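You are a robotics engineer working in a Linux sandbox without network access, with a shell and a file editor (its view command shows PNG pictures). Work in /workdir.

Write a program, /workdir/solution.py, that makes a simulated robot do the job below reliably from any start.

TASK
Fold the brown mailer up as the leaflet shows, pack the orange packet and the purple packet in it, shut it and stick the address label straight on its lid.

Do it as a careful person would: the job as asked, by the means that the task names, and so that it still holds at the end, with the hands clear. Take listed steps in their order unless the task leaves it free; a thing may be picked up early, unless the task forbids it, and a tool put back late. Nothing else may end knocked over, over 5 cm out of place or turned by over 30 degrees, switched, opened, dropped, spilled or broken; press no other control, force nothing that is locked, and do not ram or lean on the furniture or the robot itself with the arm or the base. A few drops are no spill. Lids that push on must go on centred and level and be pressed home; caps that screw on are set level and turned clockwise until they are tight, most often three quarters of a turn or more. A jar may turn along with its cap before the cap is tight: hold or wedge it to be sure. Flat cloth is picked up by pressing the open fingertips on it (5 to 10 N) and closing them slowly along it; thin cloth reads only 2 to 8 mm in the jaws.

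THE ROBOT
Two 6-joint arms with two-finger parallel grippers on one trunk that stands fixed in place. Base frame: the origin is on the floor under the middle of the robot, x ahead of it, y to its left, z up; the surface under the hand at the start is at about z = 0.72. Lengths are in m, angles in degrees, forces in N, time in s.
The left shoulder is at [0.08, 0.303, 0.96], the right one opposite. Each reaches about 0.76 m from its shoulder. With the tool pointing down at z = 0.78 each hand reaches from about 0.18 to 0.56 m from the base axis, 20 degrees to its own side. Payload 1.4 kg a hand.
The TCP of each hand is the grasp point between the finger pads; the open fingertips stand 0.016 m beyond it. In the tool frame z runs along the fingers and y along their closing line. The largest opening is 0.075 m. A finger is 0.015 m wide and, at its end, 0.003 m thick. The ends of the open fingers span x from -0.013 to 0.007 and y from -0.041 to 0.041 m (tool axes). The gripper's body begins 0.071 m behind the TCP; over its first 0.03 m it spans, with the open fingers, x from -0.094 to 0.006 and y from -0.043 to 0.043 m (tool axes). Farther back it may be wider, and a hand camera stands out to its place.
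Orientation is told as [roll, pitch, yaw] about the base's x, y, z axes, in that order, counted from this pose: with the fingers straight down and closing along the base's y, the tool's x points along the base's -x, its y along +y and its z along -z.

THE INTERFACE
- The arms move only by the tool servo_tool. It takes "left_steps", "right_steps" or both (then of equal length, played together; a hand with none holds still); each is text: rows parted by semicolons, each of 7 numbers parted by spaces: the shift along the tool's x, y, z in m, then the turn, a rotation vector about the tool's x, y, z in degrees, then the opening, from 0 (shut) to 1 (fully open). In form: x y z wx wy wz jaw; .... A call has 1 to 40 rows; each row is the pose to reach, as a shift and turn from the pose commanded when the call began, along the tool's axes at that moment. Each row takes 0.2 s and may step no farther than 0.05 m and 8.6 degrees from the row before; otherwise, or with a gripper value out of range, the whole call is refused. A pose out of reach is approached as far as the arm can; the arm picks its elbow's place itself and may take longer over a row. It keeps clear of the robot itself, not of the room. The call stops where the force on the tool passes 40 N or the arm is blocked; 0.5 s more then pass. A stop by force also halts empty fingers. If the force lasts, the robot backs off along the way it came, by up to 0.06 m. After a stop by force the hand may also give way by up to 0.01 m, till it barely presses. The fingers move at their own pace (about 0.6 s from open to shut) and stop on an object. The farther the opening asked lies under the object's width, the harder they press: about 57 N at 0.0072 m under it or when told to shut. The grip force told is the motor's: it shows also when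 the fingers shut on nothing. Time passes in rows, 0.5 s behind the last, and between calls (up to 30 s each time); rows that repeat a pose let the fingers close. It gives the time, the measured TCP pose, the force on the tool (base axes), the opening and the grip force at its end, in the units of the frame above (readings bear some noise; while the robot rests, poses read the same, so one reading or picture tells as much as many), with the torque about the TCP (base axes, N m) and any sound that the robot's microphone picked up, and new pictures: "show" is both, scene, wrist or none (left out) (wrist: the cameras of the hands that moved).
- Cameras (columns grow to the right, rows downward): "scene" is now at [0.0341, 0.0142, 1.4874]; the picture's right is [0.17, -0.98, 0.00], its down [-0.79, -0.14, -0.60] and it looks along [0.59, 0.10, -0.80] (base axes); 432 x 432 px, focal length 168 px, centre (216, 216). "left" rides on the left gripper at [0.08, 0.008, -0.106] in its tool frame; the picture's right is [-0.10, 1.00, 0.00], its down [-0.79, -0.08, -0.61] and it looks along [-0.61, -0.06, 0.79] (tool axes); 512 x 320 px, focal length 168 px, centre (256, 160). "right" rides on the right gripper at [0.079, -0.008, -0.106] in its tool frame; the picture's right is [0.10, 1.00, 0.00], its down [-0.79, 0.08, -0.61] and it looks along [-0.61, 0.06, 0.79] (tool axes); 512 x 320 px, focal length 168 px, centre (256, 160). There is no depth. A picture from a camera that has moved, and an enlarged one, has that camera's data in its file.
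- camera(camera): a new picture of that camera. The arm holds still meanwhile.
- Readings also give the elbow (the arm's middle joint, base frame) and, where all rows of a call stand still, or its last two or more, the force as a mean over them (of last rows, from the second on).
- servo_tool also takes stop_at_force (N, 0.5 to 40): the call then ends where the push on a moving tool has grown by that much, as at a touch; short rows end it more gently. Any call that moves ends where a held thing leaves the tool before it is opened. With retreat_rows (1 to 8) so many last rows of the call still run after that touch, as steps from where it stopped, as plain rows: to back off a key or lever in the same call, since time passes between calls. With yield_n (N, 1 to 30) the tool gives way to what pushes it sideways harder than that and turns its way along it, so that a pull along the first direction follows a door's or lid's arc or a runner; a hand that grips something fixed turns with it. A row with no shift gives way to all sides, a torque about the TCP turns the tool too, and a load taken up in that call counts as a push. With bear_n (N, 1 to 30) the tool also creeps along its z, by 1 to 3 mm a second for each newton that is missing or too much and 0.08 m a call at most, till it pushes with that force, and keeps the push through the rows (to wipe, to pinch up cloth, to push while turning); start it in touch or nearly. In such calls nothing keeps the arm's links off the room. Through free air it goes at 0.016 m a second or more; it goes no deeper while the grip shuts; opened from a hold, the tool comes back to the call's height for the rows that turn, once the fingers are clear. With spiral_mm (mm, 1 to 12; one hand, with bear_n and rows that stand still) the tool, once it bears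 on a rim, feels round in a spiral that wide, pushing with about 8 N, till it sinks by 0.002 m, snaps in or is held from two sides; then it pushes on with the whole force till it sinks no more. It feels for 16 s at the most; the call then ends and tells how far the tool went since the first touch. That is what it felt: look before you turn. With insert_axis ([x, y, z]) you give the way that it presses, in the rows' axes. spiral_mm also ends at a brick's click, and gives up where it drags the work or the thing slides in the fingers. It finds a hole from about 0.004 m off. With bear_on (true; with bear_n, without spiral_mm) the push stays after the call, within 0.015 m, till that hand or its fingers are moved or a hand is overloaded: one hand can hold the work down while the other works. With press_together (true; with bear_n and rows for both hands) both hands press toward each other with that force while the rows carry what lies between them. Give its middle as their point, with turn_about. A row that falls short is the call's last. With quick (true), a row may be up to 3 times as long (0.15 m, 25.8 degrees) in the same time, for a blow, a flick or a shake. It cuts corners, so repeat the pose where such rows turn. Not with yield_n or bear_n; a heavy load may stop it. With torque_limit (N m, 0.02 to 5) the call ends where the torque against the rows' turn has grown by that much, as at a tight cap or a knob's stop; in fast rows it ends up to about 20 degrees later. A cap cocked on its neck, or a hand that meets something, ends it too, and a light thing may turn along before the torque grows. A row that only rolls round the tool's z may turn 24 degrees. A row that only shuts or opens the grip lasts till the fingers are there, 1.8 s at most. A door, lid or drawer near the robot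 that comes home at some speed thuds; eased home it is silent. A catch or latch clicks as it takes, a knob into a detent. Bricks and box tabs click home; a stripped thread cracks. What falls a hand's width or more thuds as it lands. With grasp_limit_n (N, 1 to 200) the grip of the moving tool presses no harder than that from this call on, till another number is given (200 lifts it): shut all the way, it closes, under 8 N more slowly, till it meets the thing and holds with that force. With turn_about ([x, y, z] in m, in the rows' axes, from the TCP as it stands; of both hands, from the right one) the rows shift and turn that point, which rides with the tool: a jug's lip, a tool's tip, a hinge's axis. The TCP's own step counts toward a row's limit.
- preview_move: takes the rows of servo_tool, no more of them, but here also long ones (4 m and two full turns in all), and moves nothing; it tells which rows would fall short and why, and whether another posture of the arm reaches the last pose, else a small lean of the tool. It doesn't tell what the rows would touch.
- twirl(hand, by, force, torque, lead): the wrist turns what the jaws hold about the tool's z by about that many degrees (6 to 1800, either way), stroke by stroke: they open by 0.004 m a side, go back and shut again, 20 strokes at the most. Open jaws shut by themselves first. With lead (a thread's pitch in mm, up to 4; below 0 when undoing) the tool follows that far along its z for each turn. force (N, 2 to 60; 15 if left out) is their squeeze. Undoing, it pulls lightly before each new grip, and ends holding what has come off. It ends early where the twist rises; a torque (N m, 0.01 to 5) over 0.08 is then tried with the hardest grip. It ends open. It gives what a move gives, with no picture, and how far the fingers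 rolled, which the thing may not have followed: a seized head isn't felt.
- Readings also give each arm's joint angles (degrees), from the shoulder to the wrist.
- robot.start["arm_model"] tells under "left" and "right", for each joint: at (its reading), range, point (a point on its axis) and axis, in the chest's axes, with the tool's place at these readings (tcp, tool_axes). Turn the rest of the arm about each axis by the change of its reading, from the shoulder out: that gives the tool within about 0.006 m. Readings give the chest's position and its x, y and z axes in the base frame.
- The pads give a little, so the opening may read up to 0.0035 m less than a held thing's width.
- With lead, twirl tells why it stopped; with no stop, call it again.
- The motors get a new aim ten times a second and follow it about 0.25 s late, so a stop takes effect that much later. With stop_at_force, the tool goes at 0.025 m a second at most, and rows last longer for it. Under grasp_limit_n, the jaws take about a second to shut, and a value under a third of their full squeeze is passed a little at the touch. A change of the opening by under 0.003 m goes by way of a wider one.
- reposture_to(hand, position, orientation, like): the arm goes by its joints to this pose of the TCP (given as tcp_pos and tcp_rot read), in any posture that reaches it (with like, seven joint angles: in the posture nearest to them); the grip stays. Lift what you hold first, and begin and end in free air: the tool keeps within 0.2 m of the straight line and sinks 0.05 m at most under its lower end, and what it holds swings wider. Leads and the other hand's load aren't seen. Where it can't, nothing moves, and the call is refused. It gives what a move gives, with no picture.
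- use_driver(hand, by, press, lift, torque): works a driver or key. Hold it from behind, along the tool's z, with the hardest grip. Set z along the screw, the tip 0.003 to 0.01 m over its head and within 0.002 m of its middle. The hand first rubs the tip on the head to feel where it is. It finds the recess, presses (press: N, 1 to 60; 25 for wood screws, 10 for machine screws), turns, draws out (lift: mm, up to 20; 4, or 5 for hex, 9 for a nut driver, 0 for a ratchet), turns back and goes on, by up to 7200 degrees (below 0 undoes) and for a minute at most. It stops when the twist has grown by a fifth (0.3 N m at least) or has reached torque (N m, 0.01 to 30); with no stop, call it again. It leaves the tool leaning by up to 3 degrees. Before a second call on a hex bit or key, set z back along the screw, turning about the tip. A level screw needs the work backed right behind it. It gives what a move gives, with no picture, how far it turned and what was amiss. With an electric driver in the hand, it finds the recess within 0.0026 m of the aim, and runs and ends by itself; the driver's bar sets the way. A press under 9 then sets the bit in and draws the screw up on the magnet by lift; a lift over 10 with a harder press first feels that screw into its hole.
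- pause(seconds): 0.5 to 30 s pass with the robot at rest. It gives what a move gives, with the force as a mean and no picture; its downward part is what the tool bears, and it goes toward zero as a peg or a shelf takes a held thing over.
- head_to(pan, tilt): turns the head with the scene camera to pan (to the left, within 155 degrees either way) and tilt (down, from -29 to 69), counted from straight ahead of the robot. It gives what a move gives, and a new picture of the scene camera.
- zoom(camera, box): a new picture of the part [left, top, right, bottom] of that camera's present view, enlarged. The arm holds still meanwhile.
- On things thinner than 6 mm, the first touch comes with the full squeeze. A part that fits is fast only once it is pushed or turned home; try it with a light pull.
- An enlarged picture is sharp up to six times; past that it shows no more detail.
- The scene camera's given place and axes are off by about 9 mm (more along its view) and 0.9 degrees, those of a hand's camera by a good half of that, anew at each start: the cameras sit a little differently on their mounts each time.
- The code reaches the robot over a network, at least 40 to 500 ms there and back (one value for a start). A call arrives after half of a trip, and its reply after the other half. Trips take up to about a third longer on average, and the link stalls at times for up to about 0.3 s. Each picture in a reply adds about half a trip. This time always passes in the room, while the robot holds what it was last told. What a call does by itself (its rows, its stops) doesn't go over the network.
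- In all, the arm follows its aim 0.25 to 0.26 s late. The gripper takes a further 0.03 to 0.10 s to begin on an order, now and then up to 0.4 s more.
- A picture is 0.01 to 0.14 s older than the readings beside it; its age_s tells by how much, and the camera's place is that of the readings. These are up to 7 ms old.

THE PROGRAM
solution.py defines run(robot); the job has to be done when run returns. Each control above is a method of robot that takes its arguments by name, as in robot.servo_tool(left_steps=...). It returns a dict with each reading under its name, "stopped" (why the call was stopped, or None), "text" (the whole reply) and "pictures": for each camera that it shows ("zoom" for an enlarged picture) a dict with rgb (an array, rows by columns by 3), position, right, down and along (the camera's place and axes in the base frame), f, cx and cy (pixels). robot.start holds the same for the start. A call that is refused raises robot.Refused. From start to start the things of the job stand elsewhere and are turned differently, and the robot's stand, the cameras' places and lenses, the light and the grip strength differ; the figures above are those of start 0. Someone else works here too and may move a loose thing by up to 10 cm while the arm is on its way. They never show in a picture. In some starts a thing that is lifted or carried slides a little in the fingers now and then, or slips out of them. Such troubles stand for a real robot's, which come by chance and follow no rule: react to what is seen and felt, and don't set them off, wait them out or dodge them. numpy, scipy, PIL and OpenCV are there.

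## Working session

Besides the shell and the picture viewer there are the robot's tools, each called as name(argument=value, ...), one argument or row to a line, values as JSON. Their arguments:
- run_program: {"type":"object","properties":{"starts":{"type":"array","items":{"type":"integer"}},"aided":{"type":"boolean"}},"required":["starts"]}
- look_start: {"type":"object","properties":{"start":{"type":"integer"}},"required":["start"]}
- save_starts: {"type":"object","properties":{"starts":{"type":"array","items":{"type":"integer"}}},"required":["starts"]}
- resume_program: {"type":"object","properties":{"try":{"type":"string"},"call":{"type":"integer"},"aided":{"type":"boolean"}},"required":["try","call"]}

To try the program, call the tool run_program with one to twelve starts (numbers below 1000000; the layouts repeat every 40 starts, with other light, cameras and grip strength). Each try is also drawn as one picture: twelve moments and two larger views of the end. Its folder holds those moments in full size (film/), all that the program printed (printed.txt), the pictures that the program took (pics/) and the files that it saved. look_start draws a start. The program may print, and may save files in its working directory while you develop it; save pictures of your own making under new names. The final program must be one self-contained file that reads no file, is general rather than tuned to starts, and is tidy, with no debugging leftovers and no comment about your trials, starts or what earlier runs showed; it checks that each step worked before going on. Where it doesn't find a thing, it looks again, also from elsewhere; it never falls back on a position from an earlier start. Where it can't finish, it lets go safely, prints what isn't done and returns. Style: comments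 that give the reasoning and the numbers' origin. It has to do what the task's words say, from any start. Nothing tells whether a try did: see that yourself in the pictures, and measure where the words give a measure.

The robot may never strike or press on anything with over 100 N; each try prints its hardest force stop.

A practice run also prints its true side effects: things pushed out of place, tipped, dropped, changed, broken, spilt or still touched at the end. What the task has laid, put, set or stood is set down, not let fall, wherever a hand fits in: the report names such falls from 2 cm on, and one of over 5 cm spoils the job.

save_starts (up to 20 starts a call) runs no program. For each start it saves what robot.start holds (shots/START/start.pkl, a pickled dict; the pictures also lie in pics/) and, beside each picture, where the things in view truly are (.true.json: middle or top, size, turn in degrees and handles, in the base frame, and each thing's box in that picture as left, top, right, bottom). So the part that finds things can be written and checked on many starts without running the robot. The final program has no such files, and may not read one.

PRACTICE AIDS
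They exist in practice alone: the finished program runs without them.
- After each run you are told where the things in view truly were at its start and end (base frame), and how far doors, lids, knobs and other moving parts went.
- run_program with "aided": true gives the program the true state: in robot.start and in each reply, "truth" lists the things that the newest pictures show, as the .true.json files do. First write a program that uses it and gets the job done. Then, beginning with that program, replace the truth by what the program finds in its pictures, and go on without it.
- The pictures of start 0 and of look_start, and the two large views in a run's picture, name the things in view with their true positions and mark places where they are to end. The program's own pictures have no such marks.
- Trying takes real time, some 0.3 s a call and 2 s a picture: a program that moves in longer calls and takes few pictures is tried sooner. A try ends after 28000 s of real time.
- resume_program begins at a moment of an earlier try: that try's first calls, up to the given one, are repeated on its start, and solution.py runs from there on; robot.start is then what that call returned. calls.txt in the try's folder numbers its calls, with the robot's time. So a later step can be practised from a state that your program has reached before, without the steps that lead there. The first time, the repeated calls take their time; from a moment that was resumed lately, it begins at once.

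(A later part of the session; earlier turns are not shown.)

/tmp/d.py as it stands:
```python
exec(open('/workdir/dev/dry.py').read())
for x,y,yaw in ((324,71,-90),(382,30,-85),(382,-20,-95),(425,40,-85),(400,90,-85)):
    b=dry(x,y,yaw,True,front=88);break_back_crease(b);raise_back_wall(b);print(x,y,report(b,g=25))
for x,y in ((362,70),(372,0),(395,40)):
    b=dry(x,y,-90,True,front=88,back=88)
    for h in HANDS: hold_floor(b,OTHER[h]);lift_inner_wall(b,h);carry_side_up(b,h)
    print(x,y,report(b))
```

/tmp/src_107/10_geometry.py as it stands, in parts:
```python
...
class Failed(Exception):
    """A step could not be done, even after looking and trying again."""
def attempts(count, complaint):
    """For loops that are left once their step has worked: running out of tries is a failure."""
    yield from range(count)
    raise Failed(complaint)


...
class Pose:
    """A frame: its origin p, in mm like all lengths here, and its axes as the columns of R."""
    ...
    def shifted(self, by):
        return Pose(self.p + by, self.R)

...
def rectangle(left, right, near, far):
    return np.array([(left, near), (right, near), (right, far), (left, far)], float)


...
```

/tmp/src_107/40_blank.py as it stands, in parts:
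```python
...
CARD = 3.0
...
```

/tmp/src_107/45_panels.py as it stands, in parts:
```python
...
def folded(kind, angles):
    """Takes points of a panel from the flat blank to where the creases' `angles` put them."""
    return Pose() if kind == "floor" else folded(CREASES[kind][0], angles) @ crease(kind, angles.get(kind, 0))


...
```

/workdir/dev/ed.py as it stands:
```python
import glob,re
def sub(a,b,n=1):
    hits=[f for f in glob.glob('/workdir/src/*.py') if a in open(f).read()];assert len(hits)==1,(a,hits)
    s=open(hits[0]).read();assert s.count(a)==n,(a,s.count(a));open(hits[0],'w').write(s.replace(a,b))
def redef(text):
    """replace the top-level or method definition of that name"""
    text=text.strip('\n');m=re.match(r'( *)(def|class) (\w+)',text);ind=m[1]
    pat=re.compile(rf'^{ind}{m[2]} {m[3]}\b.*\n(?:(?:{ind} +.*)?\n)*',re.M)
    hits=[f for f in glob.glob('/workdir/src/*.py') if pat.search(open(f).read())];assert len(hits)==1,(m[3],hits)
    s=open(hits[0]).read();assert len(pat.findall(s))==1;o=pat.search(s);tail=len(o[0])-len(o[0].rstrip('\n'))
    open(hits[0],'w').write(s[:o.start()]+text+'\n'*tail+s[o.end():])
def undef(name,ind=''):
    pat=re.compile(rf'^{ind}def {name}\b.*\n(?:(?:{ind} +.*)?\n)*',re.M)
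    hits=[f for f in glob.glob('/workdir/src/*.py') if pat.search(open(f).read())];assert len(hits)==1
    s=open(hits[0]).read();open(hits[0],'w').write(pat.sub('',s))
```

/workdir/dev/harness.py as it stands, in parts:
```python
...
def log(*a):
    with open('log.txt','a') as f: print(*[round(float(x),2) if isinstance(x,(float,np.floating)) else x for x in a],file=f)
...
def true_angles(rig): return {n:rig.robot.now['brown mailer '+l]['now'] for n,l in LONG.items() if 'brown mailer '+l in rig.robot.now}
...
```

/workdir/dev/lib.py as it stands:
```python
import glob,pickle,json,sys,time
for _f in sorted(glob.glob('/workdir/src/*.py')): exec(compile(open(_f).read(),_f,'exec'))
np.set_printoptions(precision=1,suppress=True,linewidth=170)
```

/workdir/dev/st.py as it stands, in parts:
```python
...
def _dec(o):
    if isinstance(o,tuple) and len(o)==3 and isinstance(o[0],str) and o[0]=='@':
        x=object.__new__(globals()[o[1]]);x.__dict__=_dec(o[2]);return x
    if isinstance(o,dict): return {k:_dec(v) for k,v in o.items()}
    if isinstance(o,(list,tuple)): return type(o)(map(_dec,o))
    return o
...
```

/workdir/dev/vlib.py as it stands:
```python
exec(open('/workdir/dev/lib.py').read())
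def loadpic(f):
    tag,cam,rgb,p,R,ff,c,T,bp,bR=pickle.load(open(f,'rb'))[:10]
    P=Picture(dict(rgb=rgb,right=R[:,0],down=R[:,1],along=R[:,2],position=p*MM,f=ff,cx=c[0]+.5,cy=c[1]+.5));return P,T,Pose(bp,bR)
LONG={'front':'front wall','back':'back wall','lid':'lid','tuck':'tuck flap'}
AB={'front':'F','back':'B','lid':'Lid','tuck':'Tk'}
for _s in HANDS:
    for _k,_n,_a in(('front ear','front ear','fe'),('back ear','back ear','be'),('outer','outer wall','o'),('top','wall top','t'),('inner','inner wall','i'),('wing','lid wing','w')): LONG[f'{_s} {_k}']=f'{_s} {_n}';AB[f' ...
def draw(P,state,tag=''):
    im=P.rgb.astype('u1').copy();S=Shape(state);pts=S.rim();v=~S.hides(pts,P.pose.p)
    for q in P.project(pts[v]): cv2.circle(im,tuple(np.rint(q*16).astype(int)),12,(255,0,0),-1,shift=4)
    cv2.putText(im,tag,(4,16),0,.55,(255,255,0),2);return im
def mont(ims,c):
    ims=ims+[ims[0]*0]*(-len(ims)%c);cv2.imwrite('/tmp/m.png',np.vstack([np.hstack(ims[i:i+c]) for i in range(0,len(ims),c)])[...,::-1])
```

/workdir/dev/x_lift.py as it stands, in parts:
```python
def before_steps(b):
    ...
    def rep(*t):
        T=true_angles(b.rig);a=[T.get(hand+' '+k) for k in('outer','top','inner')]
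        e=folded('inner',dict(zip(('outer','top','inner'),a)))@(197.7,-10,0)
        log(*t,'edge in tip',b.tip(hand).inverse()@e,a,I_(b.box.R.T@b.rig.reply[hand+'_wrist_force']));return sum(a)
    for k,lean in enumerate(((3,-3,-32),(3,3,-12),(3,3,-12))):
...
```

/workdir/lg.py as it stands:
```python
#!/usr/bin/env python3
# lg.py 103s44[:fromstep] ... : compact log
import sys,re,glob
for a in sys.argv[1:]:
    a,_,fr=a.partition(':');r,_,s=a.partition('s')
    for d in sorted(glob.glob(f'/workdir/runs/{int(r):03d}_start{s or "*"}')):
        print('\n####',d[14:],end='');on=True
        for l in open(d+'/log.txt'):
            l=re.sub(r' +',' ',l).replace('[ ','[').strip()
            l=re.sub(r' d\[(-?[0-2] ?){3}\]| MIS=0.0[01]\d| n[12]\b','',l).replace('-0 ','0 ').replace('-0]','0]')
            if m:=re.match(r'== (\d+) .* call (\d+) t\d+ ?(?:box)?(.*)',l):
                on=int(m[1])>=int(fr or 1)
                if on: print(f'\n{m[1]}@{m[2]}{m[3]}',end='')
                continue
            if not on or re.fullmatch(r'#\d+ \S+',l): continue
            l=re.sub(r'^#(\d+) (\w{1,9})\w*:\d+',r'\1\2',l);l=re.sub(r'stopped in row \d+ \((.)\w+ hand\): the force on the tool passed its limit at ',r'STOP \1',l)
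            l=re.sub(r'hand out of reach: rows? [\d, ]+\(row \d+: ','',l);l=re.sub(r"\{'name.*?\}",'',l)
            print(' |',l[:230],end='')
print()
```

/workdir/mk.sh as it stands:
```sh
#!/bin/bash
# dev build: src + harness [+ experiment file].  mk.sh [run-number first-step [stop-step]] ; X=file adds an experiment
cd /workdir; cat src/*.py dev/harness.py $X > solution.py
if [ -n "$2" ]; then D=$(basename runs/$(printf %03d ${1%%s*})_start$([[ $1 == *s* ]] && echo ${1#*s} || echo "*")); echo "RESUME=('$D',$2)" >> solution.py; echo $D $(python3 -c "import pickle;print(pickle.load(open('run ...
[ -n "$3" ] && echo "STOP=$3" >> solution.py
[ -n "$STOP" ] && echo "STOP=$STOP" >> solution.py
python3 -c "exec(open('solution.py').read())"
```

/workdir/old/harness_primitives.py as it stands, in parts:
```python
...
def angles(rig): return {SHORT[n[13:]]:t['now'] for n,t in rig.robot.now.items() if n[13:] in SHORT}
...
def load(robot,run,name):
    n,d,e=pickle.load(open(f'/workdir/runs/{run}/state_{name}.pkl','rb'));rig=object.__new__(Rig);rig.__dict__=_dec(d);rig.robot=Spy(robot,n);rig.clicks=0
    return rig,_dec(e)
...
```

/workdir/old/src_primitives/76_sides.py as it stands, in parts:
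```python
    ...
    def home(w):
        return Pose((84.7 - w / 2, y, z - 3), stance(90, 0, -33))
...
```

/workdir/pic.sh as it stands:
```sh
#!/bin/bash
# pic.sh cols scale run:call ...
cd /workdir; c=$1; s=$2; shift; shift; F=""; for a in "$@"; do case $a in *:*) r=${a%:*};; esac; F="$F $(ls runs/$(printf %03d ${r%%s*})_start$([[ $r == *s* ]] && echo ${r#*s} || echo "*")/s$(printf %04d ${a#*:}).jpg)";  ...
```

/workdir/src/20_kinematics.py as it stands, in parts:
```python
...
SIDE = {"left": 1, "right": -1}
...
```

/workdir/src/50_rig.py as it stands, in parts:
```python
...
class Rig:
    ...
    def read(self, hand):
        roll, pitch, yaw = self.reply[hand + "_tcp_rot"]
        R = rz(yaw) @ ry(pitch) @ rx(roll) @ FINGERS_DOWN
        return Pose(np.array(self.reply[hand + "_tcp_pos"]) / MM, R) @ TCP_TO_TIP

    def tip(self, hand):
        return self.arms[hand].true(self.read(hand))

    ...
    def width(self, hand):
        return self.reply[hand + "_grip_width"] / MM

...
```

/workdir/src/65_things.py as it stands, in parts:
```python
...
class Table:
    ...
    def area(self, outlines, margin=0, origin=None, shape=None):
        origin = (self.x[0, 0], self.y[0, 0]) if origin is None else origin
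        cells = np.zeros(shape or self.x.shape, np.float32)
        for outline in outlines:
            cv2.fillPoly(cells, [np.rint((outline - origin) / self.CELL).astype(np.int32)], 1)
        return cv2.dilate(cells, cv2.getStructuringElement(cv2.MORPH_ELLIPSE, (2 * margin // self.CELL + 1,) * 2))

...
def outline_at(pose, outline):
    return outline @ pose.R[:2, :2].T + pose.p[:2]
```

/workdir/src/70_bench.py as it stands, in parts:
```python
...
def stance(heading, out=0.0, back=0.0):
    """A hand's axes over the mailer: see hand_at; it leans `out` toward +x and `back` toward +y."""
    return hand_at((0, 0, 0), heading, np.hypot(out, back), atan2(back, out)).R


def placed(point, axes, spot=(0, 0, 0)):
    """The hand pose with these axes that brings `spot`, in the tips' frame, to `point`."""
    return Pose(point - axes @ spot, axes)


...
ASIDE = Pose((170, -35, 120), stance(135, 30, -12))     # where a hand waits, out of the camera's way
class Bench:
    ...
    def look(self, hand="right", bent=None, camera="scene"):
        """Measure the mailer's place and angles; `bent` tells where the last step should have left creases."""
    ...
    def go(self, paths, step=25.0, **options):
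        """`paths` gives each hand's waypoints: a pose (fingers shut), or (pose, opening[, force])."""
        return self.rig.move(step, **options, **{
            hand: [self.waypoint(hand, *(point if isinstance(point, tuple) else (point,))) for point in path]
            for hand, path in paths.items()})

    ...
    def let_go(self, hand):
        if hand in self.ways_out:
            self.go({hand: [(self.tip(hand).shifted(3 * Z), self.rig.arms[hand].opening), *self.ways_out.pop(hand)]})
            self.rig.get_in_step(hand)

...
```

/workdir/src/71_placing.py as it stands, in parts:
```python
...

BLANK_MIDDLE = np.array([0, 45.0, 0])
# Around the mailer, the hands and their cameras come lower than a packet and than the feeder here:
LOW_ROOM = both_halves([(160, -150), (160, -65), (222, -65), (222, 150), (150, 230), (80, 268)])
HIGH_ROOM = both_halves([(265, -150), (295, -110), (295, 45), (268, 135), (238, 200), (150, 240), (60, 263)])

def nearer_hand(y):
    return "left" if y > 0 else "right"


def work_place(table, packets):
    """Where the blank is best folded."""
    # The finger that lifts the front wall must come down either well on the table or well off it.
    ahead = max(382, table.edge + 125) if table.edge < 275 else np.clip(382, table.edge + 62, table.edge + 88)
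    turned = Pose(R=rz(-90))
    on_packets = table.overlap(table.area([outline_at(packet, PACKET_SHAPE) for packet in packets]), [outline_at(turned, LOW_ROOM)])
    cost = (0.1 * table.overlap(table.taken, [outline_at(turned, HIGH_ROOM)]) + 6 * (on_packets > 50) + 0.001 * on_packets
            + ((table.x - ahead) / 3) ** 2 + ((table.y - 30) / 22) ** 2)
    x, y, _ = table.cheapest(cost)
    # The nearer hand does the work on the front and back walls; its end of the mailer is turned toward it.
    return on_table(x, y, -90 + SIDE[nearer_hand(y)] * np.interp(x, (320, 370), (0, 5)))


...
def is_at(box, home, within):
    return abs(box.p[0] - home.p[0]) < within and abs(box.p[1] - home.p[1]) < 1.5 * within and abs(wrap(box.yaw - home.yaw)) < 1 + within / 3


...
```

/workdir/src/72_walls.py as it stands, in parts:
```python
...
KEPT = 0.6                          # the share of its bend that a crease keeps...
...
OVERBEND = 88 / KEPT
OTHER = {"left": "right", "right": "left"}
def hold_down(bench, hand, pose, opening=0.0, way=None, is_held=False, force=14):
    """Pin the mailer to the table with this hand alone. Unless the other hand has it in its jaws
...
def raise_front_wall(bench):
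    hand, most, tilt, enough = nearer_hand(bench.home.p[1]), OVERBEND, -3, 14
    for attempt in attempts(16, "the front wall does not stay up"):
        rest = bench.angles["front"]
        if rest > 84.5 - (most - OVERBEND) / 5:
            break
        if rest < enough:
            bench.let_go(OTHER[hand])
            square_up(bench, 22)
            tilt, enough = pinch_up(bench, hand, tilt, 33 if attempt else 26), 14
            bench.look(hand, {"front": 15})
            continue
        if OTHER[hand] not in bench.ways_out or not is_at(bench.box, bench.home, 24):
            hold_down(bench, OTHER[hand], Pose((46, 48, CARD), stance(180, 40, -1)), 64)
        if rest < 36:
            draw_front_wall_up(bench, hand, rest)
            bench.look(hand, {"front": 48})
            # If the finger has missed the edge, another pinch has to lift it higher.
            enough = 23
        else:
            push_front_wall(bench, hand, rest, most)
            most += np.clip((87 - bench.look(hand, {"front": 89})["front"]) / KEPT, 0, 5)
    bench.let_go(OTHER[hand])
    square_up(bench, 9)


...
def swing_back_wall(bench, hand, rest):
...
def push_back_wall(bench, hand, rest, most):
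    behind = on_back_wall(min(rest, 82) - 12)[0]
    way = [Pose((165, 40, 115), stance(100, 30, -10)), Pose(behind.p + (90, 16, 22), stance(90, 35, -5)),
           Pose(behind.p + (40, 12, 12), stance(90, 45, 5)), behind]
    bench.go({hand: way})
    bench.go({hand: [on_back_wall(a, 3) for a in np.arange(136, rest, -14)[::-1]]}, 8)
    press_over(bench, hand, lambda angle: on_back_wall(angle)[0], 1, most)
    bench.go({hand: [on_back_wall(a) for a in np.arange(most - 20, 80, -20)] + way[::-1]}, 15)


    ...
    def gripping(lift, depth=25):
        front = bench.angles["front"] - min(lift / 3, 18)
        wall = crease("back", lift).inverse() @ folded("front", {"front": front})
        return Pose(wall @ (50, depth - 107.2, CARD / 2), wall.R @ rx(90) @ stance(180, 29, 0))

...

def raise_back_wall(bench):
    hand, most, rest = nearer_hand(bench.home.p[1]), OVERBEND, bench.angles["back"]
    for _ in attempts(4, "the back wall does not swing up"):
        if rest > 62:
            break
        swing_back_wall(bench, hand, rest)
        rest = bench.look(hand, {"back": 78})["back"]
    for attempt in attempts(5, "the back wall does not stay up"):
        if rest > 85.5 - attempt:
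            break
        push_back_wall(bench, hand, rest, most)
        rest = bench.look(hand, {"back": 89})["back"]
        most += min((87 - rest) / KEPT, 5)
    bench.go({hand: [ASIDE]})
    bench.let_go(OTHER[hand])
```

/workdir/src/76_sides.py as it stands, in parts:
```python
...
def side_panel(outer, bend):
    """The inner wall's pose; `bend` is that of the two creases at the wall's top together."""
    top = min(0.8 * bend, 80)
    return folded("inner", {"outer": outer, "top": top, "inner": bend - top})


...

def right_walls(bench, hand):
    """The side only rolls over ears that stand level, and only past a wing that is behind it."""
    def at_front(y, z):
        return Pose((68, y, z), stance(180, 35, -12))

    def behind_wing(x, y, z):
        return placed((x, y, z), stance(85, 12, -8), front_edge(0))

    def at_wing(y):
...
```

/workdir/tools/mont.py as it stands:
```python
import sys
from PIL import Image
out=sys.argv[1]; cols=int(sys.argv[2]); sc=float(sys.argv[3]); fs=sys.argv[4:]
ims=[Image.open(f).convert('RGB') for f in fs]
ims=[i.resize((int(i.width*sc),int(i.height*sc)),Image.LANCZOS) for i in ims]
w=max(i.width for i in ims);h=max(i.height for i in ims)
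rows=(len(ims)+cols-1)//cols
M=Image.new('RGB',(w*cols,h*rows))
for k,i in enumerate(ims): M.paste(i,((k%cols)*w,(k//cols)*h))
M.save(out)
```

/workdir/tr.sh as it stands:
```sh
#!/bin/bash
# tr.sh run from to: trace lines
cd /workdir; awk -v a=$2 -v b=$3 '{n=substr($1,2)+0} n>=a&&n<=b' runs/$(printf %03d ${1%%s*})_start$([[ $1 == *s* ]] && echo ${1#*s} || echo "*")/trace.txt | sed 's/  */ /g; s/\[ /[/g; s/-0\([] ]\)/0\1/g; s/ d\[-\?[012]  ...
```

```bash
cd /workdir && ./lg.py 111 115 | grep -E "^(####|4@|9@)" | sed 's/raise_bac//g; s/right_wal/rw/g; s/^#### //' | awk '/^9@/{print substr($0,index($0,"|"),40);next} /^4@/{printf "%s", substr($0,1,150) " ||";next} {printf "%s ",$0}'; echo; ./tr.sh 115s47 168 186
```

```text
111_start44 4@187 [387 47] -84 | 193 B=81 | 203 B=89 Lbe=-12. Rbe=-12. ||| 318rw F=87. B=89. | 328roll_side Lbe=8
111_start48 4@143 [386 36] -86 | 149 B=81 | 158 B=87 Lbe=-9. Rbe=-9. ||| 245rw F=89. B=88. | ! 250 roll_over:26
111_start57 4@194 [324 72] -92 | 200 tilt3 B=18 | 206 mv[4 -7 1] B=23. | EXC Failed('the back wall does not swing up') ['k_wall:for _ in attempts(4, "the back wal ||111_start61 4@112 [389 66] -87 | 118 B=81 | 127 B=87 Lbe=-9. Rbe=-9. ||| 230rw F=89. B=88. | 240roll_side Lo=19
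111_start66 4@246 [393 90] -86 | 252 B=81. | 261 B=88 Lbe=-9. Rbe=-9. ||| 347rw F=87. B=88. | ! 352 roll_over:26
111_start73 4@333 [385 88] -86 | 339 d[0 -3 1] B=81 | 347 mv[-1 -7 2] | 357 mv[0 -3 1] B=88 Lbe=-10. Rbe=-11. ||| 467rw F=87. B=89. | 477roll_side Lo=14
115_start43 4@275 [391 23] -86 | 281 B=80 | 289 mv[0 -5 1] | 297 mv[0 -10 3] B=84 ||| 383rw F=86. B=85. | 393roll_side Lfe=9
115_start45 4@108 [384 51] -86 | 114 B=81 | 122 mv[0 -13 4] | 130 mv[0 -15 4] | 142 mv[0 -4 1] B=90 Lbe=-17. Rbe=-17. ||| 227rw F=88. B=91. | ! 236 roll_over:27
115_start46 4@181 [384 84] -87 | 187 B=80 | 195 mv[0 -13 4] | 203 mv[0 -14 4] | 211 mv[0 -17 5] | 220 mv[2 -36 11] | ! 221 k_wall:13 left the arm would meet the r ||| 363rw F=88. B=83. | 373roll_side Lfe=9
115_start47 115_start50 4@259 [382 43] -86 | 271 B=81 | 279 mv[0 -16 5] | 287 mv[0 -17 5] | 296 mv[0 -24 7] | ! 297 k_wall:13 left the arm would meet the robot's body; short  ||| 422rw F=87. B=83. | ! 427 roll_over:27
115_start51 4@167 [386 88] -87 | 173 mv[-1 -6 2] B=80 | 180 mv[0 -11 3] | 188 mv[1 -25 7] | 196 mv[0 -24 7] | 205 mv[2 -36 11] | ! 209 press_over:13 left the arm  ||115_start52 4@199 [388 59] -86 | 205 B=80 | 213 mv[0 -6 2] | 221 mv[0 -14 4] ||| 316rw F=87. B=85. | ! 321 roll_over:27
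115_start57 4@217 [325 76] -90 | 223 B=81 | 232 B=86 Rbe=-5. ||| 316rw F=88. B=87. | 326roll_side Lt=52
115_start61 4@114 [393 63] -86 | 120 B=81 | 128 mv[0 -10 3] | 136 mv[0 -13 4] | 145 mv[0 -19 5] ||| 239rw F=87. B=85. | ! 244 roll_over:27
115_start73 4@336 [386 89] -87 | 342 B=81 | 350 mv[0 -11 3] | 358 mv[0 -13 4] | 367 mv[0 -14 4] ||| 477rw d[0 -3 0] F=87. B=84. | ! 482 ro

#169 break_back_crease:10 |r [49 77 89] e[1 1 1] F[-2 3 0]
#171 break_back_crease:10 |r [49 76 14] e[1 0 2] F[0 -1 3]
#172 break_back_crease:10 |r [51 71 -1] e[-18 17 22] F[4 -3 27]
#174 break_back_crease:11 |l [51 -54 32] e[1 0 1] F[0 0 4] w35.4 H26
#175 break_back_crease:12 |l [51 -54 32] e[1 0 1] F[0 -4 1] w2.5 H27
#176 break_back_crease:13 d[1 -19 1] tilt48 F=70 B=48 Ro=4 |l [52 -1 106] e[5 -5 0] F[2 -5 -1] w2.5 H26
#177 break_back_crease:14 d[1 -7 1] tilt27 F=79 B=27 |l [50 -32 78] e[0 0 -1] F[-2 7 -2] w2.5 H26
#178 break_back_crease:15 d[1 -7 1] tilt27 Ro=1 |r [170 -36 120] e[0 -1 0] F[-1 4 1]
#179 break_back_crease:16 F=88 B=4 |l [50 -55 32] e[0 -1 1] F[1 3 6] w2.5
#180 break_back_crease:18 |r [173 -1 12] e[-1 -1 0] F[1 -2 2] w30.2
#181 break_back_crease:18 Ro=-1 |r [174 -2 -1] e[-6 10 9] F[1 -1 22] w30.2
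#182 break_back_crease:19 |l [170 -33 119] e[0 2 -1] F[1 1 -1] H22
#184 break_back_crease:10 tilt8 |r [171 -35 120] e[1 0 0] F[-2 5 -1] w30.2
#185 break_back_crease:10 tilt8 B=10 Lid=-2 |r [48 76 89] e[0 0 1] F[4 -7 1]
```

```bash
cd /workdir && ./tr.sh 115s51 157 188
```

```text
#157 break_back_crease:12 |l [52 -53 30] e[2 -1 -1] F[0 -3 1] w2.6 H23
#158 break_back_crease:13 d[0 -13 1] tilt40 F=83 B=39 Ro=4 |l [52 -4 107] e[4 -7 1] F[1 -7 0] w2.2 H23
#159 break_back_crease:14 d[1 -4 1] tilt19 F=90 B=19 Lo=2 |l [51 -32 77] e[1 -1 -1] F[0 5 -2] w2.2 H24
#160 break_back_crease:15 d[1 -4 1] tilt18 Ro=1 |r [169 -35 120] e[-1 0 0] F[-2 5 -1]
#162 break_back_crease:16 B=17 |l [48 -54 45] e[0 0 0] F[0 0 8] w2.2
#163 break_back_crease:18 |r [174 1 15] e[0 1 3] F[-1 0 3] w30.6
#164 break_back_crease:18 |r [176 -3 -1] e[-6 8 9] F[0 -2 16] w30.6
#165 break_back_crease:19 |l [173 -38 119] e[3 -3 -1] F[1 5 -1] H16
#168 swing_back_wall:1 |l [87 216 27] e[-1 2 1] F[-2 8 -3] H17
#170 swing_back_wall:3 d[0 6 -2] Lid=10 Lo=0 Lw=5 |l [88 -43 75] e[0 5 0] F[3 -2 1] H17
#172 swing_back_wall:6 d[0 6 -2] Lid=1 Lw=2 |l [157 110 139] e[0 1 -1] F[-1 5 0] H16
#174 push_back_wall:4 B=78 |l [55 78 40] e[0 1 -1] F[0 -7 2] H16
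#175 push_back_wall:5 B=136 |l [55 27 33] e[-3 10 2] F[0 4 2] H16
#176 press_over:13 Lbe=-3 Rbe=-3 |l [56 22 32] e[-5 16 3] F[1 0 4] H17
#177 press_over:13 d[0 11 -3] B=138 |l [58 13 28] e[-6 16 4] F[1 3 5] H17
#179 push_back_wall:7 d[0 11 -3] Lbe=-1 Rbe=-1 |l [164 38 114] e[-1 -2 -1] F[1 5 -1] H16
#181 push_back_wall:4 B=81 |l [55 76 40] e[1 0 -1] F[0 -8 2] H16
#182 push_back_wall:5 B=136 |l [54 27 33] e[-5 11 2] F[1 6 0] H17
#183 press_over:13 B=138 Lbe=-4 Rbe=-4 |l [56 23 32] e[-5 17 2] F[-1 2 3] H16
#184 press_over:13 d[0 11 -4] |l [59 12 28] e[-6 16 3] F[0 2 5] H17
#185 press_over:13 d[2 24 -8] B=136 |l [62 9 17] e[-5 13 3] F[1 1 4] H16
#187 push_back_wall:7 d[2 24 -8] Lbe=-1 Rbe=-1 |l [164 40 114] e[-1 0 -1] F[1 6 -1] H17
```

```bash
cd /workdir && ./pic.sh 3 0.9 115s47:183 186 228; ./tr.sh 115s47 203 228 | grep -E ":(13|14|16|19)" | cut -c1-110
```

```text
#205 break_back_crease:13 d[0 -20 1] tilt59 F=70 B=57 Ro=3 |l [54 2 102] e[6 -4 -1] F[2 -10 -2] w2.4 H26
#206 break_back_crease:14 d[-1 -5 1] tilt37 F=81 B=37 |l [53 -30 76] e[3 -4 -1] F[0 2 -1] w2.4 H26
#208 break_back_crease:16 d[-3 0 0] tilt9 F=91 B=12 |l [50 -51 30] e[0 -3 -1] F[-1 4 -2] w2.4
#211 break_back_crease:19 F=88 Ro=0 Rt=0 Ri=0 |l [170 -35 120] e[0 0 0] F[1 5 0] H22
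#221 break_back_crease:13 d[0 -20 1] tilt58 F=70 B=57 Ro=3 |l [52 2 103] e[4 -3 -1] F[2 -7 -2] w2.0 H27
#222 break_back_crease:14 d[0 -5 1] tilt36 F=80 B=36 |l [51 -31 77] e[1 -3 0] F[0 2 0] w2.0 H25
#224 break_back_crease:16 d[-1 3 1] tilt8 F=90 B=11 |l [50 -55 33] e[0 -6 2] F[-1 2 1] w2.0
#227 break_back_crease:19 F=88 Ro=0 Rt=0 Ri=0 |l [170 -34 121] e[0 1 1] F[1 4 0] H21
```

View /tmp/m.png

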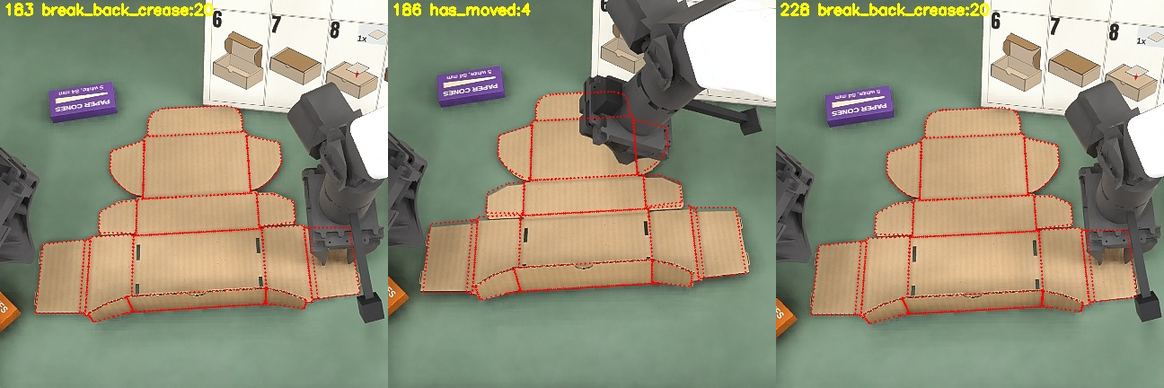

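```bash
cd /workdir && cat dev/st.py | cut -c1-200; ls dev shots | head -80 | tr '\n' ' '; cat > /tmp/a.py <<'E'
exec(open('/workdir/dev/st.py').read())
import glob
ims=[]
for d in sorted(glob.glob('/workdir/runs/115_*')):
    n,b,_=pickle.load(open(d+'/state_2.pkl','rb'));b=_dec(b);t=b.table
    rows=abs(t.y[:,0]-b.home.p[1])<75;c=(t.taken[rows].sum(0)>3)&(t.x[0]>500)
    print(d[-7:],'edge',t.edge,'home',b.home.p[:2],'box',b.box.p[:2].round(),'leaflet',t.x[0][c.argmax()],'gap',t.x[0][c.argmax()]-b.home.p[0]-258)
E
python3 /tmp/a.py
```

```text
exec(open('/workdir/dev/vlib.py').read())
def _dec(o):
    if isinstance(o,tuple) and len(o)==3 and isinstance(o[0],str) and o[0]=='@':
        x=object.__new__(globals()[o[1]]);x.__dict__=_dec(o[2]);return x
    if isinstance(o,dict): return {k:_dec(v) for k,v in o.items()}
    if isinstance(o,(list,tuple)): return type(o)(map(_dec,o))
    return o
def state(run,i): return _dec(pickle.load(open(f'/workdir/runs/{run}/state_{i}.pkl','rb'))[1])
dev: base0.py cardmodel.py design.py drag_test.py drags.py dry.py e1.py e2.py e3.py ed.py fit0.py handmodel.py harness.py layouts.py lib.py reach.py rolls.py st.py swept.py vlib.py x_lift.py  shots: 0 1 10 11 12 13 14 15 16 17 18 19 2 20 21 22 23 24 25 26 27 28 29 3 30 31 32 33 34 35 36 37 38 39 4 5 6 7 8 9 start43 edge 245.0 home [380.  25.] box [378.  21.] leaflet 730 gap 92.0
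start45 edge 237.5 home [380.  50.] box [377.  47.] leaflet 690 gap 52.0
start46 edge 242.5 home [380.  85.] box [378.  80.] leaflet 715 gap 77.0
start47 edge 192.5 home [370.  65.] box [372.  63.] leaflet 640 gap 12.0
start50 edge 287.5 home [375.  45.] box [376.  41.] leaflet 730 gap 97.0
start51 edge 182.5 home [380.  80.] box [384.  85.] leaflet 650 gap 12.0
start52 edge 242.5 home [380.  60.] box [381.  56.] leaflet 720 gap 82.0
start57 edge 187.5 home [315.  75.] box [319.  68.] leaflet 575 gap 2.0
start61 edge 302.5 home [380.  65.] box [382.  61.] leaflet 770 gap 132.0
start73 edge 197.5 home [375.  90.] box [369.  84.] leaflet 60 gap -573.0
```

```bash
cd /workdir && cat dev/layouts.py | cut -c1-240; cat dev/vlib.py | cut -c1-200 | head -20; python3 - <<'E'
import cv2,numpy as np,pickle
a=[]
for f,(x,y) in (('115_start47/s0183',(200,85)),('115_start47/s0228',(200,85))):
    im=pickle.load(open(f'/workdir/runs/{f}.pkl','rb'))[2][...,::-1]
    a.append(cv2.resize(im[y:y+70,x:x+110],None,fx=5,fy=5,interpolation=cv2.INTER_CUBIC))
cv2.imwrite('/tmp/m.png',np.hstack(a))
E
```

```text
def layout(s):
    T={}
    for c in('scene','left','right'): T|={t['name']:t for t in json.load(open(f'/workdir/shots/{s}/pics/000_{c}.true.json'))['things']}
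    return {n.split()[0]:on_table(*np.array(T[n]['centre'][:2])*1000,T[n]['yaw']) for n in('brown mailer','orange packet','purple packet','address label') if n in T}
EDGE=[184,290,268,276,310,234,240,206,298,242,280,186,242,186,300,264,292,214,250,336,296,330,250,274,242,208,330,208,240,204,262,250,250,186,192,208,254,260,242,262]
exec(open('/workdir/dev/lib.py').read())
def loadpic(f):
    tag,cam,rgb,p,R,ff,c,T,bp,bR=pickle.load(open(f,'rb'))[:10]
    P=Picture(dict(rgb=rgb,right=R[:,0],down=R[:,1],along=R[:,2],position=p*MM,f=ff,cx=c[0]+.5,cy=c[1]+.5));return P,T,Pose(bp,bR)
LONG={'front':'front wall','back':'back wall','lid':'lid','tuck':'tuck flap'}
AB={'front':'F','back':'B','lid':'Lid','tuck':'Tk'}
for _s in HANDS:
    for _k,_n,_a in(('front ear','front ear','fe'),('back ear','back ear','be'),('outer','outer wall','o'),('top','wall top','t'),('inner','inner wall','i'),('wing','lid wing','w')): LONG[f'{_s} {_k}'
def draw(P,state,tag=''):
    im=P.rgb.astype('u1').copy();S=Shape(state);pts=S.rim();v=~S.hides(pts,P.pose.p)
    for q in P.project(pts[v]): cv2.circle(im,tuple(np.rint(q*16).astype(int)),12,(255,0,0),-1,shift=4)
    cv2.putText(im,tag,(4,16),0,.55,(255,255,0),2);return im
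def mont(ims,c):
    ims=ims+[ims[0]*0]*(-len(ims)%c);cv2.imwrite('/tmp/m.png',np.vstack([np.hstack(ims[i:i+c]) for i in range(0,len(ims),c)])[...,::-1])
```

View /tmp/m.png

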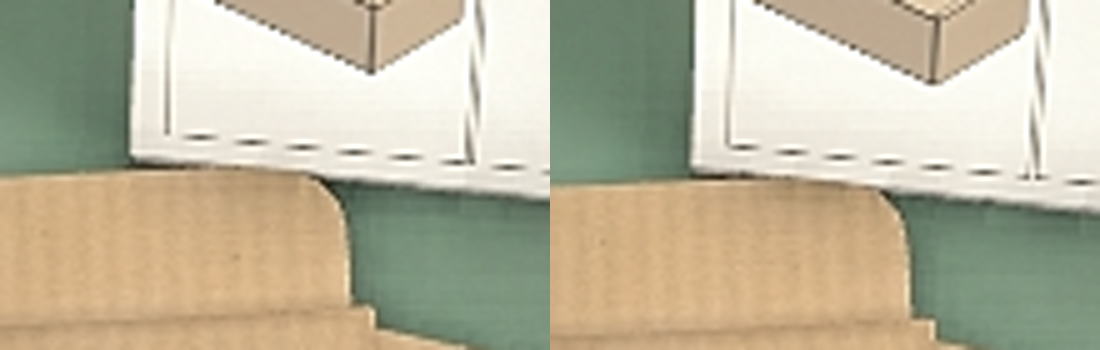

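```bash
cd /workdir && cat > /tmp/e.py <<'E'
exec(open('dev/ed.py').read())
sub("(150, 240), (60, 263)])","(150, 240), (60, 278)])")
sub("            + ((table.x - ahead) / 3) ** 2 + ((table.y - 30) / 22) ** 2)","            + ((table.x - ahead) / 3) ** 2 + ((table.y - 30) / 22) ** 2 + 1e4 * (table.x < NEAREST))")
sub("BLANK_MIDDLE = np.array([0, 45.0, 0])\n","BLANK_MIDDLE = np.array([0, 45.0, 0])\nNEAREST = 315                       # with the mailer any nearer, a hand at its front would meet the robot's chest\n")
sub('''        bench.let_go(OTHER[hand])
        bench.go({hand: [gripping(a) for a in (20, 10, 0)]}, 12)
''','''        bench.let_go(OTHER[hand])
        # The work so far has pushed the mailer away, maybe with its flap against something.
        bench.box = bench.box.shifted(np.clip(bench.home.p[0] - bench.box.p[0], -25, -3) * X)
        bench.go({hand: [gripping(a) for a in (24, 10, 0)]}, 12)
''')
redef('''
def raise_back_wall(bench):
    def clutter(hand):
        """What stands where the camera of this hand would come, as it holds its side."""
        return (bench.table.taken * bench.table.area([outline_at(bench.box, -SIDE[hand] * rectangle(220, 345, -45, 45))])).sum()

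    hand, most, rest = nearer_hand(bench.home.p[1]), OVERBEND, bench.angles["back"]
    for _ in attempts(4, "the back wall does not swing up"):
        if rest > 62:
            break
        swing_back_wall(bench, hand, rest)
        rest = bench.look(hand, {"back": 78})["back"]
    bench.go({hand: [ASIDE]})
    bench.let_go(OTHER[hand])
    # Pressing the wall over would turn the mailer, unless the holding fingers stand far apart.
    holder = min(OTHER[hand], hand, key=clutter)
    for attempt in attempts(6, "the back wall does not stay up"):
        if rest > 86.5 - attempt / 2:
            break
        if holder not in bench.ways_out or not is_at(bench.box, bench.home, 18):
            hold_down(bench, holder, Pose((157, 0, CARD), stance(180, 39, 0)), 72, force=16)
        push_back_wall(bench, OTHER[holder], bench.angles["back"], most)
        rest = bench.look(bent={"back": 89})["back"]
        most += np.clip((88 - rest) / KEPT, 0, 4)
    bench.let_go(holder)
''')
sub("+ way[::-1]}, 15)\n","+ way[::-1] + [ASIDE]}, 15)\n")
E
python3 /tmp/e.py && cat > dev/x_seat.py <<'E'
def roll_over(bench, hand):
    def on_inner(outer, bend, out, opening=0.0):
        corner = np.interp(outer + bend, (150, 210), (3.3, 0))
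        return placed(side_panel(outer, bend) @ (187.7, -12, 0), stance(90, out, -33), (0, opening / 2 + corner, 0))
    def astride(opening,dz=0):
        return Pose((84.7 - max(opening, 10) / 2, y, z - 3), stance(90, 0, -33))@Pose(dz*Z), opening
    b=bench
    def rep(*t):
        T=true_angles(b.rig);a=[T.get(hand+' '+k) for k in('outer','top','inner')]
        e=folded('inner',dict(zip(('outer','top','inner'),a)))@(201,-10,1.5)
        log(*t,'w',b.rig.width(hand),'tab',e[[0,2]],a,'B',T.get('back'),'F',T.get('front'),b.tip(hand).p[[0,2]],I_(b.box.R.T@b.rig.reply[hand+'_wrist_force']))
    clicks, side = bench.rig.clicks, bench.side(hand)
    rest = min(side["outer"] - 2, 45)
    start = on_inner(rest, 90 - rest, 12).shifted(25 * X)
    bench.go({hand: [start.shifted(35 * Z), start]})
    bench.go({hand: [(on_inner(o, b, out, w), w, -2 * X) for o, b, out, w in (
            (rest, 90 - rest, 12, 0), (70, 54, 12, 25), (85, 66, 18, 58), (90, 84, 24, 74))]}, 12)
    bench.go({hand: [(on_inner(90, b, out, w), w) for b, out, w in (
        (90, 24, 60), (110, 17, 53), (135, 9, 43), (150, 4, 33))]}, 8)
    _, y, z = bench.tip(hand).p
    bench.go({hand: [astride(24)]}, 8, rest=15);rep('24')
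    bench.go({hand: [astride(19),astride(14)]}, 8);rep('14')
    for i,w in enumerate(np.arange(13,6,-1)):
        bench.go({hand: [astride(w+.66,2*i+.66),astride(w+.33,2*i+1.33),astride(w,2*i+2)]});rep(w)
        if bench.rig.clicks > clicks: break
    raise Failed('x')
E
X=dev/x_seat.py ./mk.sh 115s57 9; sed -i 's/for x,y in ((362.*/for x,y in ():/' /tmp/d.py; sed -i 's/b=dry(x,y,yaw,True,front=88);/b=dry(x,y,yaw,True,front=88);b.table=state("115_start57",2).table;/' /tmp/d.py; python3 /tmp/d.py
```

```text
115_start57 309
324 71 break_back_crease: G16
382 30 break_back_crease: G16
382 -20 break_back_crease: G16
425 40 break_back_crease: G16 push_back_wall:r2=-14
400 90 break_back_crease: G16 push_back_wall:r2=-14
```

resume_program(
  try="115_start57",
  call=309,
  aided=true,
)

```text
start 57: the program ran to its end; ended at 644 s after 17 calls; force stops 0; side effects: ord mailer is still touched; ord mailer left side is still touched; ord mailer left inner is still touched; picture: runs/116_start57/film.png
truly, at the start (base frame, m): brown mailer middle [0.335, -0.021, 0.721], turned -108.0 degrees; orange packet middle [0.264, 0.206, 0.728], turned 83.0 degrees; brown mailer inside top [0.338, -0.022, 0.723], turned -108.0 degrees; purple packet middle [0.362, 0.287, 0.728], turned -130.0 degrees; address label middle [0.292, -0.333, 0.795], turned -57.0 degrees; brown mailer right outer wall middle [0.301, -0.127, 0.721], turned to -0.0 degrees (shut 90.0, open 0.0); brown mailer right wall top middle [0.291, -0.156, 0.721], turned to 0.0 degrees (shut 90.0, open 0.0); brown mailer right inner wall middle [0.282, -0.185, 0.721], turned to 0.0 degrees (shut 90.0, open 0.0); brown mailer right back ear middle [0.378, -0.143, 0.721], turned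 to 0.0 degrees (shut 90.0, open 0.0); brown mailer right front ear middle [0.228, -0.095, 0.721], turned to -0.0 degrees (shut 90.0, open 0.0); brown mailer left front ear middle [0.291, 0.101, 0.721], turned to -0.0 degrees (shut 90.0, open 0.0); brown mailer back wall middle [0.411, -0.045, 0.721], turned to -0.0 degrees (shut 90.0, open 0.0); brown mailer front wall middle [0.259, 0.003, 0.721], turned to 0.0 degrees (shut 90.0, open 0.0); label feeder middle [0.332, -0.306, 0.757], turned -57.0 degrees; brown mailer left wall top middle [0.378, 0.114, 0.721], turned to 0.0 degrees (shut 90.0, open 0.0); brown mailer left outer wall middle [0.368, 0.085, 0.721], turned to -0.0 degrees (shut 90.0, open 0.0)
truly, at the end (base frame, m): brown mailer middle [0.385, 0.072, 0.721], turned -90.0 degrees; orange packet middle [0.312, 0.382, 0.728], turned 108.0 degrees; brown mailer inside top [0.389, 0.072, 0.723], turned -90.0 degrees; purple packet middle [0.392, 0.358, 0.728], turned -128.0 degrees; address label middle [0.292, -0.333, 0.795], turned -57.0 degrees; brown mailer left inner wall middle [0.385, 0.149, 0.751], turned to 100.6 degrees (shut 90.0, open 0.0); brown mailer left outer wall middle [0.385, 0.155, 0.749], turned to 90.4 degrees (shut 90.0, open 0.0); brown mailer left front ear middle [0.354, 0.152, 0.749], turned to 90.0 degrees (shut 90.0, open 0.0); brown mailer left wall top middle [0.385, 0.152, 0.777], turned to 79.8 degrees (shut 90.0, open 0.0); brown mailer left back ear middle [0.417, 0.152, 0.749], turned to 90.0 degrees (shut 90.0, open 0.0); brown mailer right back ear middle [0.416, -0.01, 0.749], turned to 83.9 degrees (shut 90.0, open 0.0); brown mailer back wall middle [0.439, 0.072, 0.749], turned to 85.5 degrees (shut 90.0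, open 0.0); brown mailer right front ear middle [0.353, -0.008, 0.749], turned to 88.5 degrees (shut 90.0, open 0.0); brown mailer front wall middle [0.33, 0.073, 0.749], turned to 86.3 degrees (shut 90.0, open 0.0); brown mailer right outer wall middle [0.384, -0.039, 0.722], turned to 0.4 degrees (shut 90.0, open 0.0); brown mailer left lid wing middle [0.445, 0.164, 0.828], turned to 1.4 degrees (shut 90.0, open 0.0)
truly, parts that move: brown mailer right outer wall turns from 90 (shut) to 0 (open) degrees: -0 at the start, -0.1 to 4 on the way, 0.4 at the end; brown mailer right wall top turns from 90 (shut) to 0 (open) degrees: 0 at the start, -0.5 to 0 on the way, -0.2 at the end; brown mailer right inner wall turns from 90 (shut) to 0 (open) degrees: 0 at the start, 0 to 0.6 on the way, 0.2 at the end; brown mailer right back ear turns from 90 (shut) to 0 (open) degrees: 0 at the start, -16 to 149.9 on the way, 83.9 at the end; brown mailer right front ear turns from 90 (shut) to 0 (open) degrees: -0 at the start, -27.9 to 149.6 on the way, 88.5 at the end; brown mailer left front ear turns from 90 (shut) to 0 (open) degrees: -0 at the start, -27.9 to 155.8 on the way, 90 at the end; brown mailer back wall turns from 90 (shut) to 0 (open) degrees: -0 at the start, -0.1 to 143.5 on the way, 85.5 at the end; brown mailer front wall turns from 90 (shut) to 0 (open) degrees: 0 at the start, 0 to 146.7 on the way, 86.3 at the end
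```

```bash
cd /workdir && cut -c1-150 runs/116_start57/log.txt
```

```text
== 9 roll the left wall over call 309 t600 box [380  81] -88
#316 right_walls:30 d[1 0 -1] F=88. B=87. Rfe=86/89
24 w 24.3 tab [54.1  4.1] [90.3, 97.7, 58.9] B 85.8 F 87.8 [73.9 23.6] [-3 -3  5]
14 w 9.6 tab [75.5  3.1] [90.5, 68.6, 110.1] B 85.6 F 87.8 [79.8 23.6] [2 1 2]
13 w 12.8 tab [74.7  3.1] [89.8, 69.6, 108.3] B 85.6 F 87.8 [80.3 21. ] [ 0 -1  1]
12 w 12.8 tab [74.7  3.1] [89.8, 69.6, 108.3] B 85.6 F 87.8 [81.1 19.6] [-2 -4  3]
11 w 11.2 tab [73.7  3.1] [89.7, 69.8, 107.1] B 85.6 F 87.8 [80.6 18.6] [-3 -2  3]
   ! 325 roll_over:23 stopped in row 2 (left hand): the held thing left the tool
   ! 326 roll_over:23 heard: click, click
10 w 9.5 tab [76.8  1.8] [90.4, 79.8, 100.6] B 85.5 F 86.3 [83.1 16.3] [-3 -5  9]
EXC Failed('x') ['roll_side:roll_over(bench, hand)', "roll_over:raise Failed('x')"]
```

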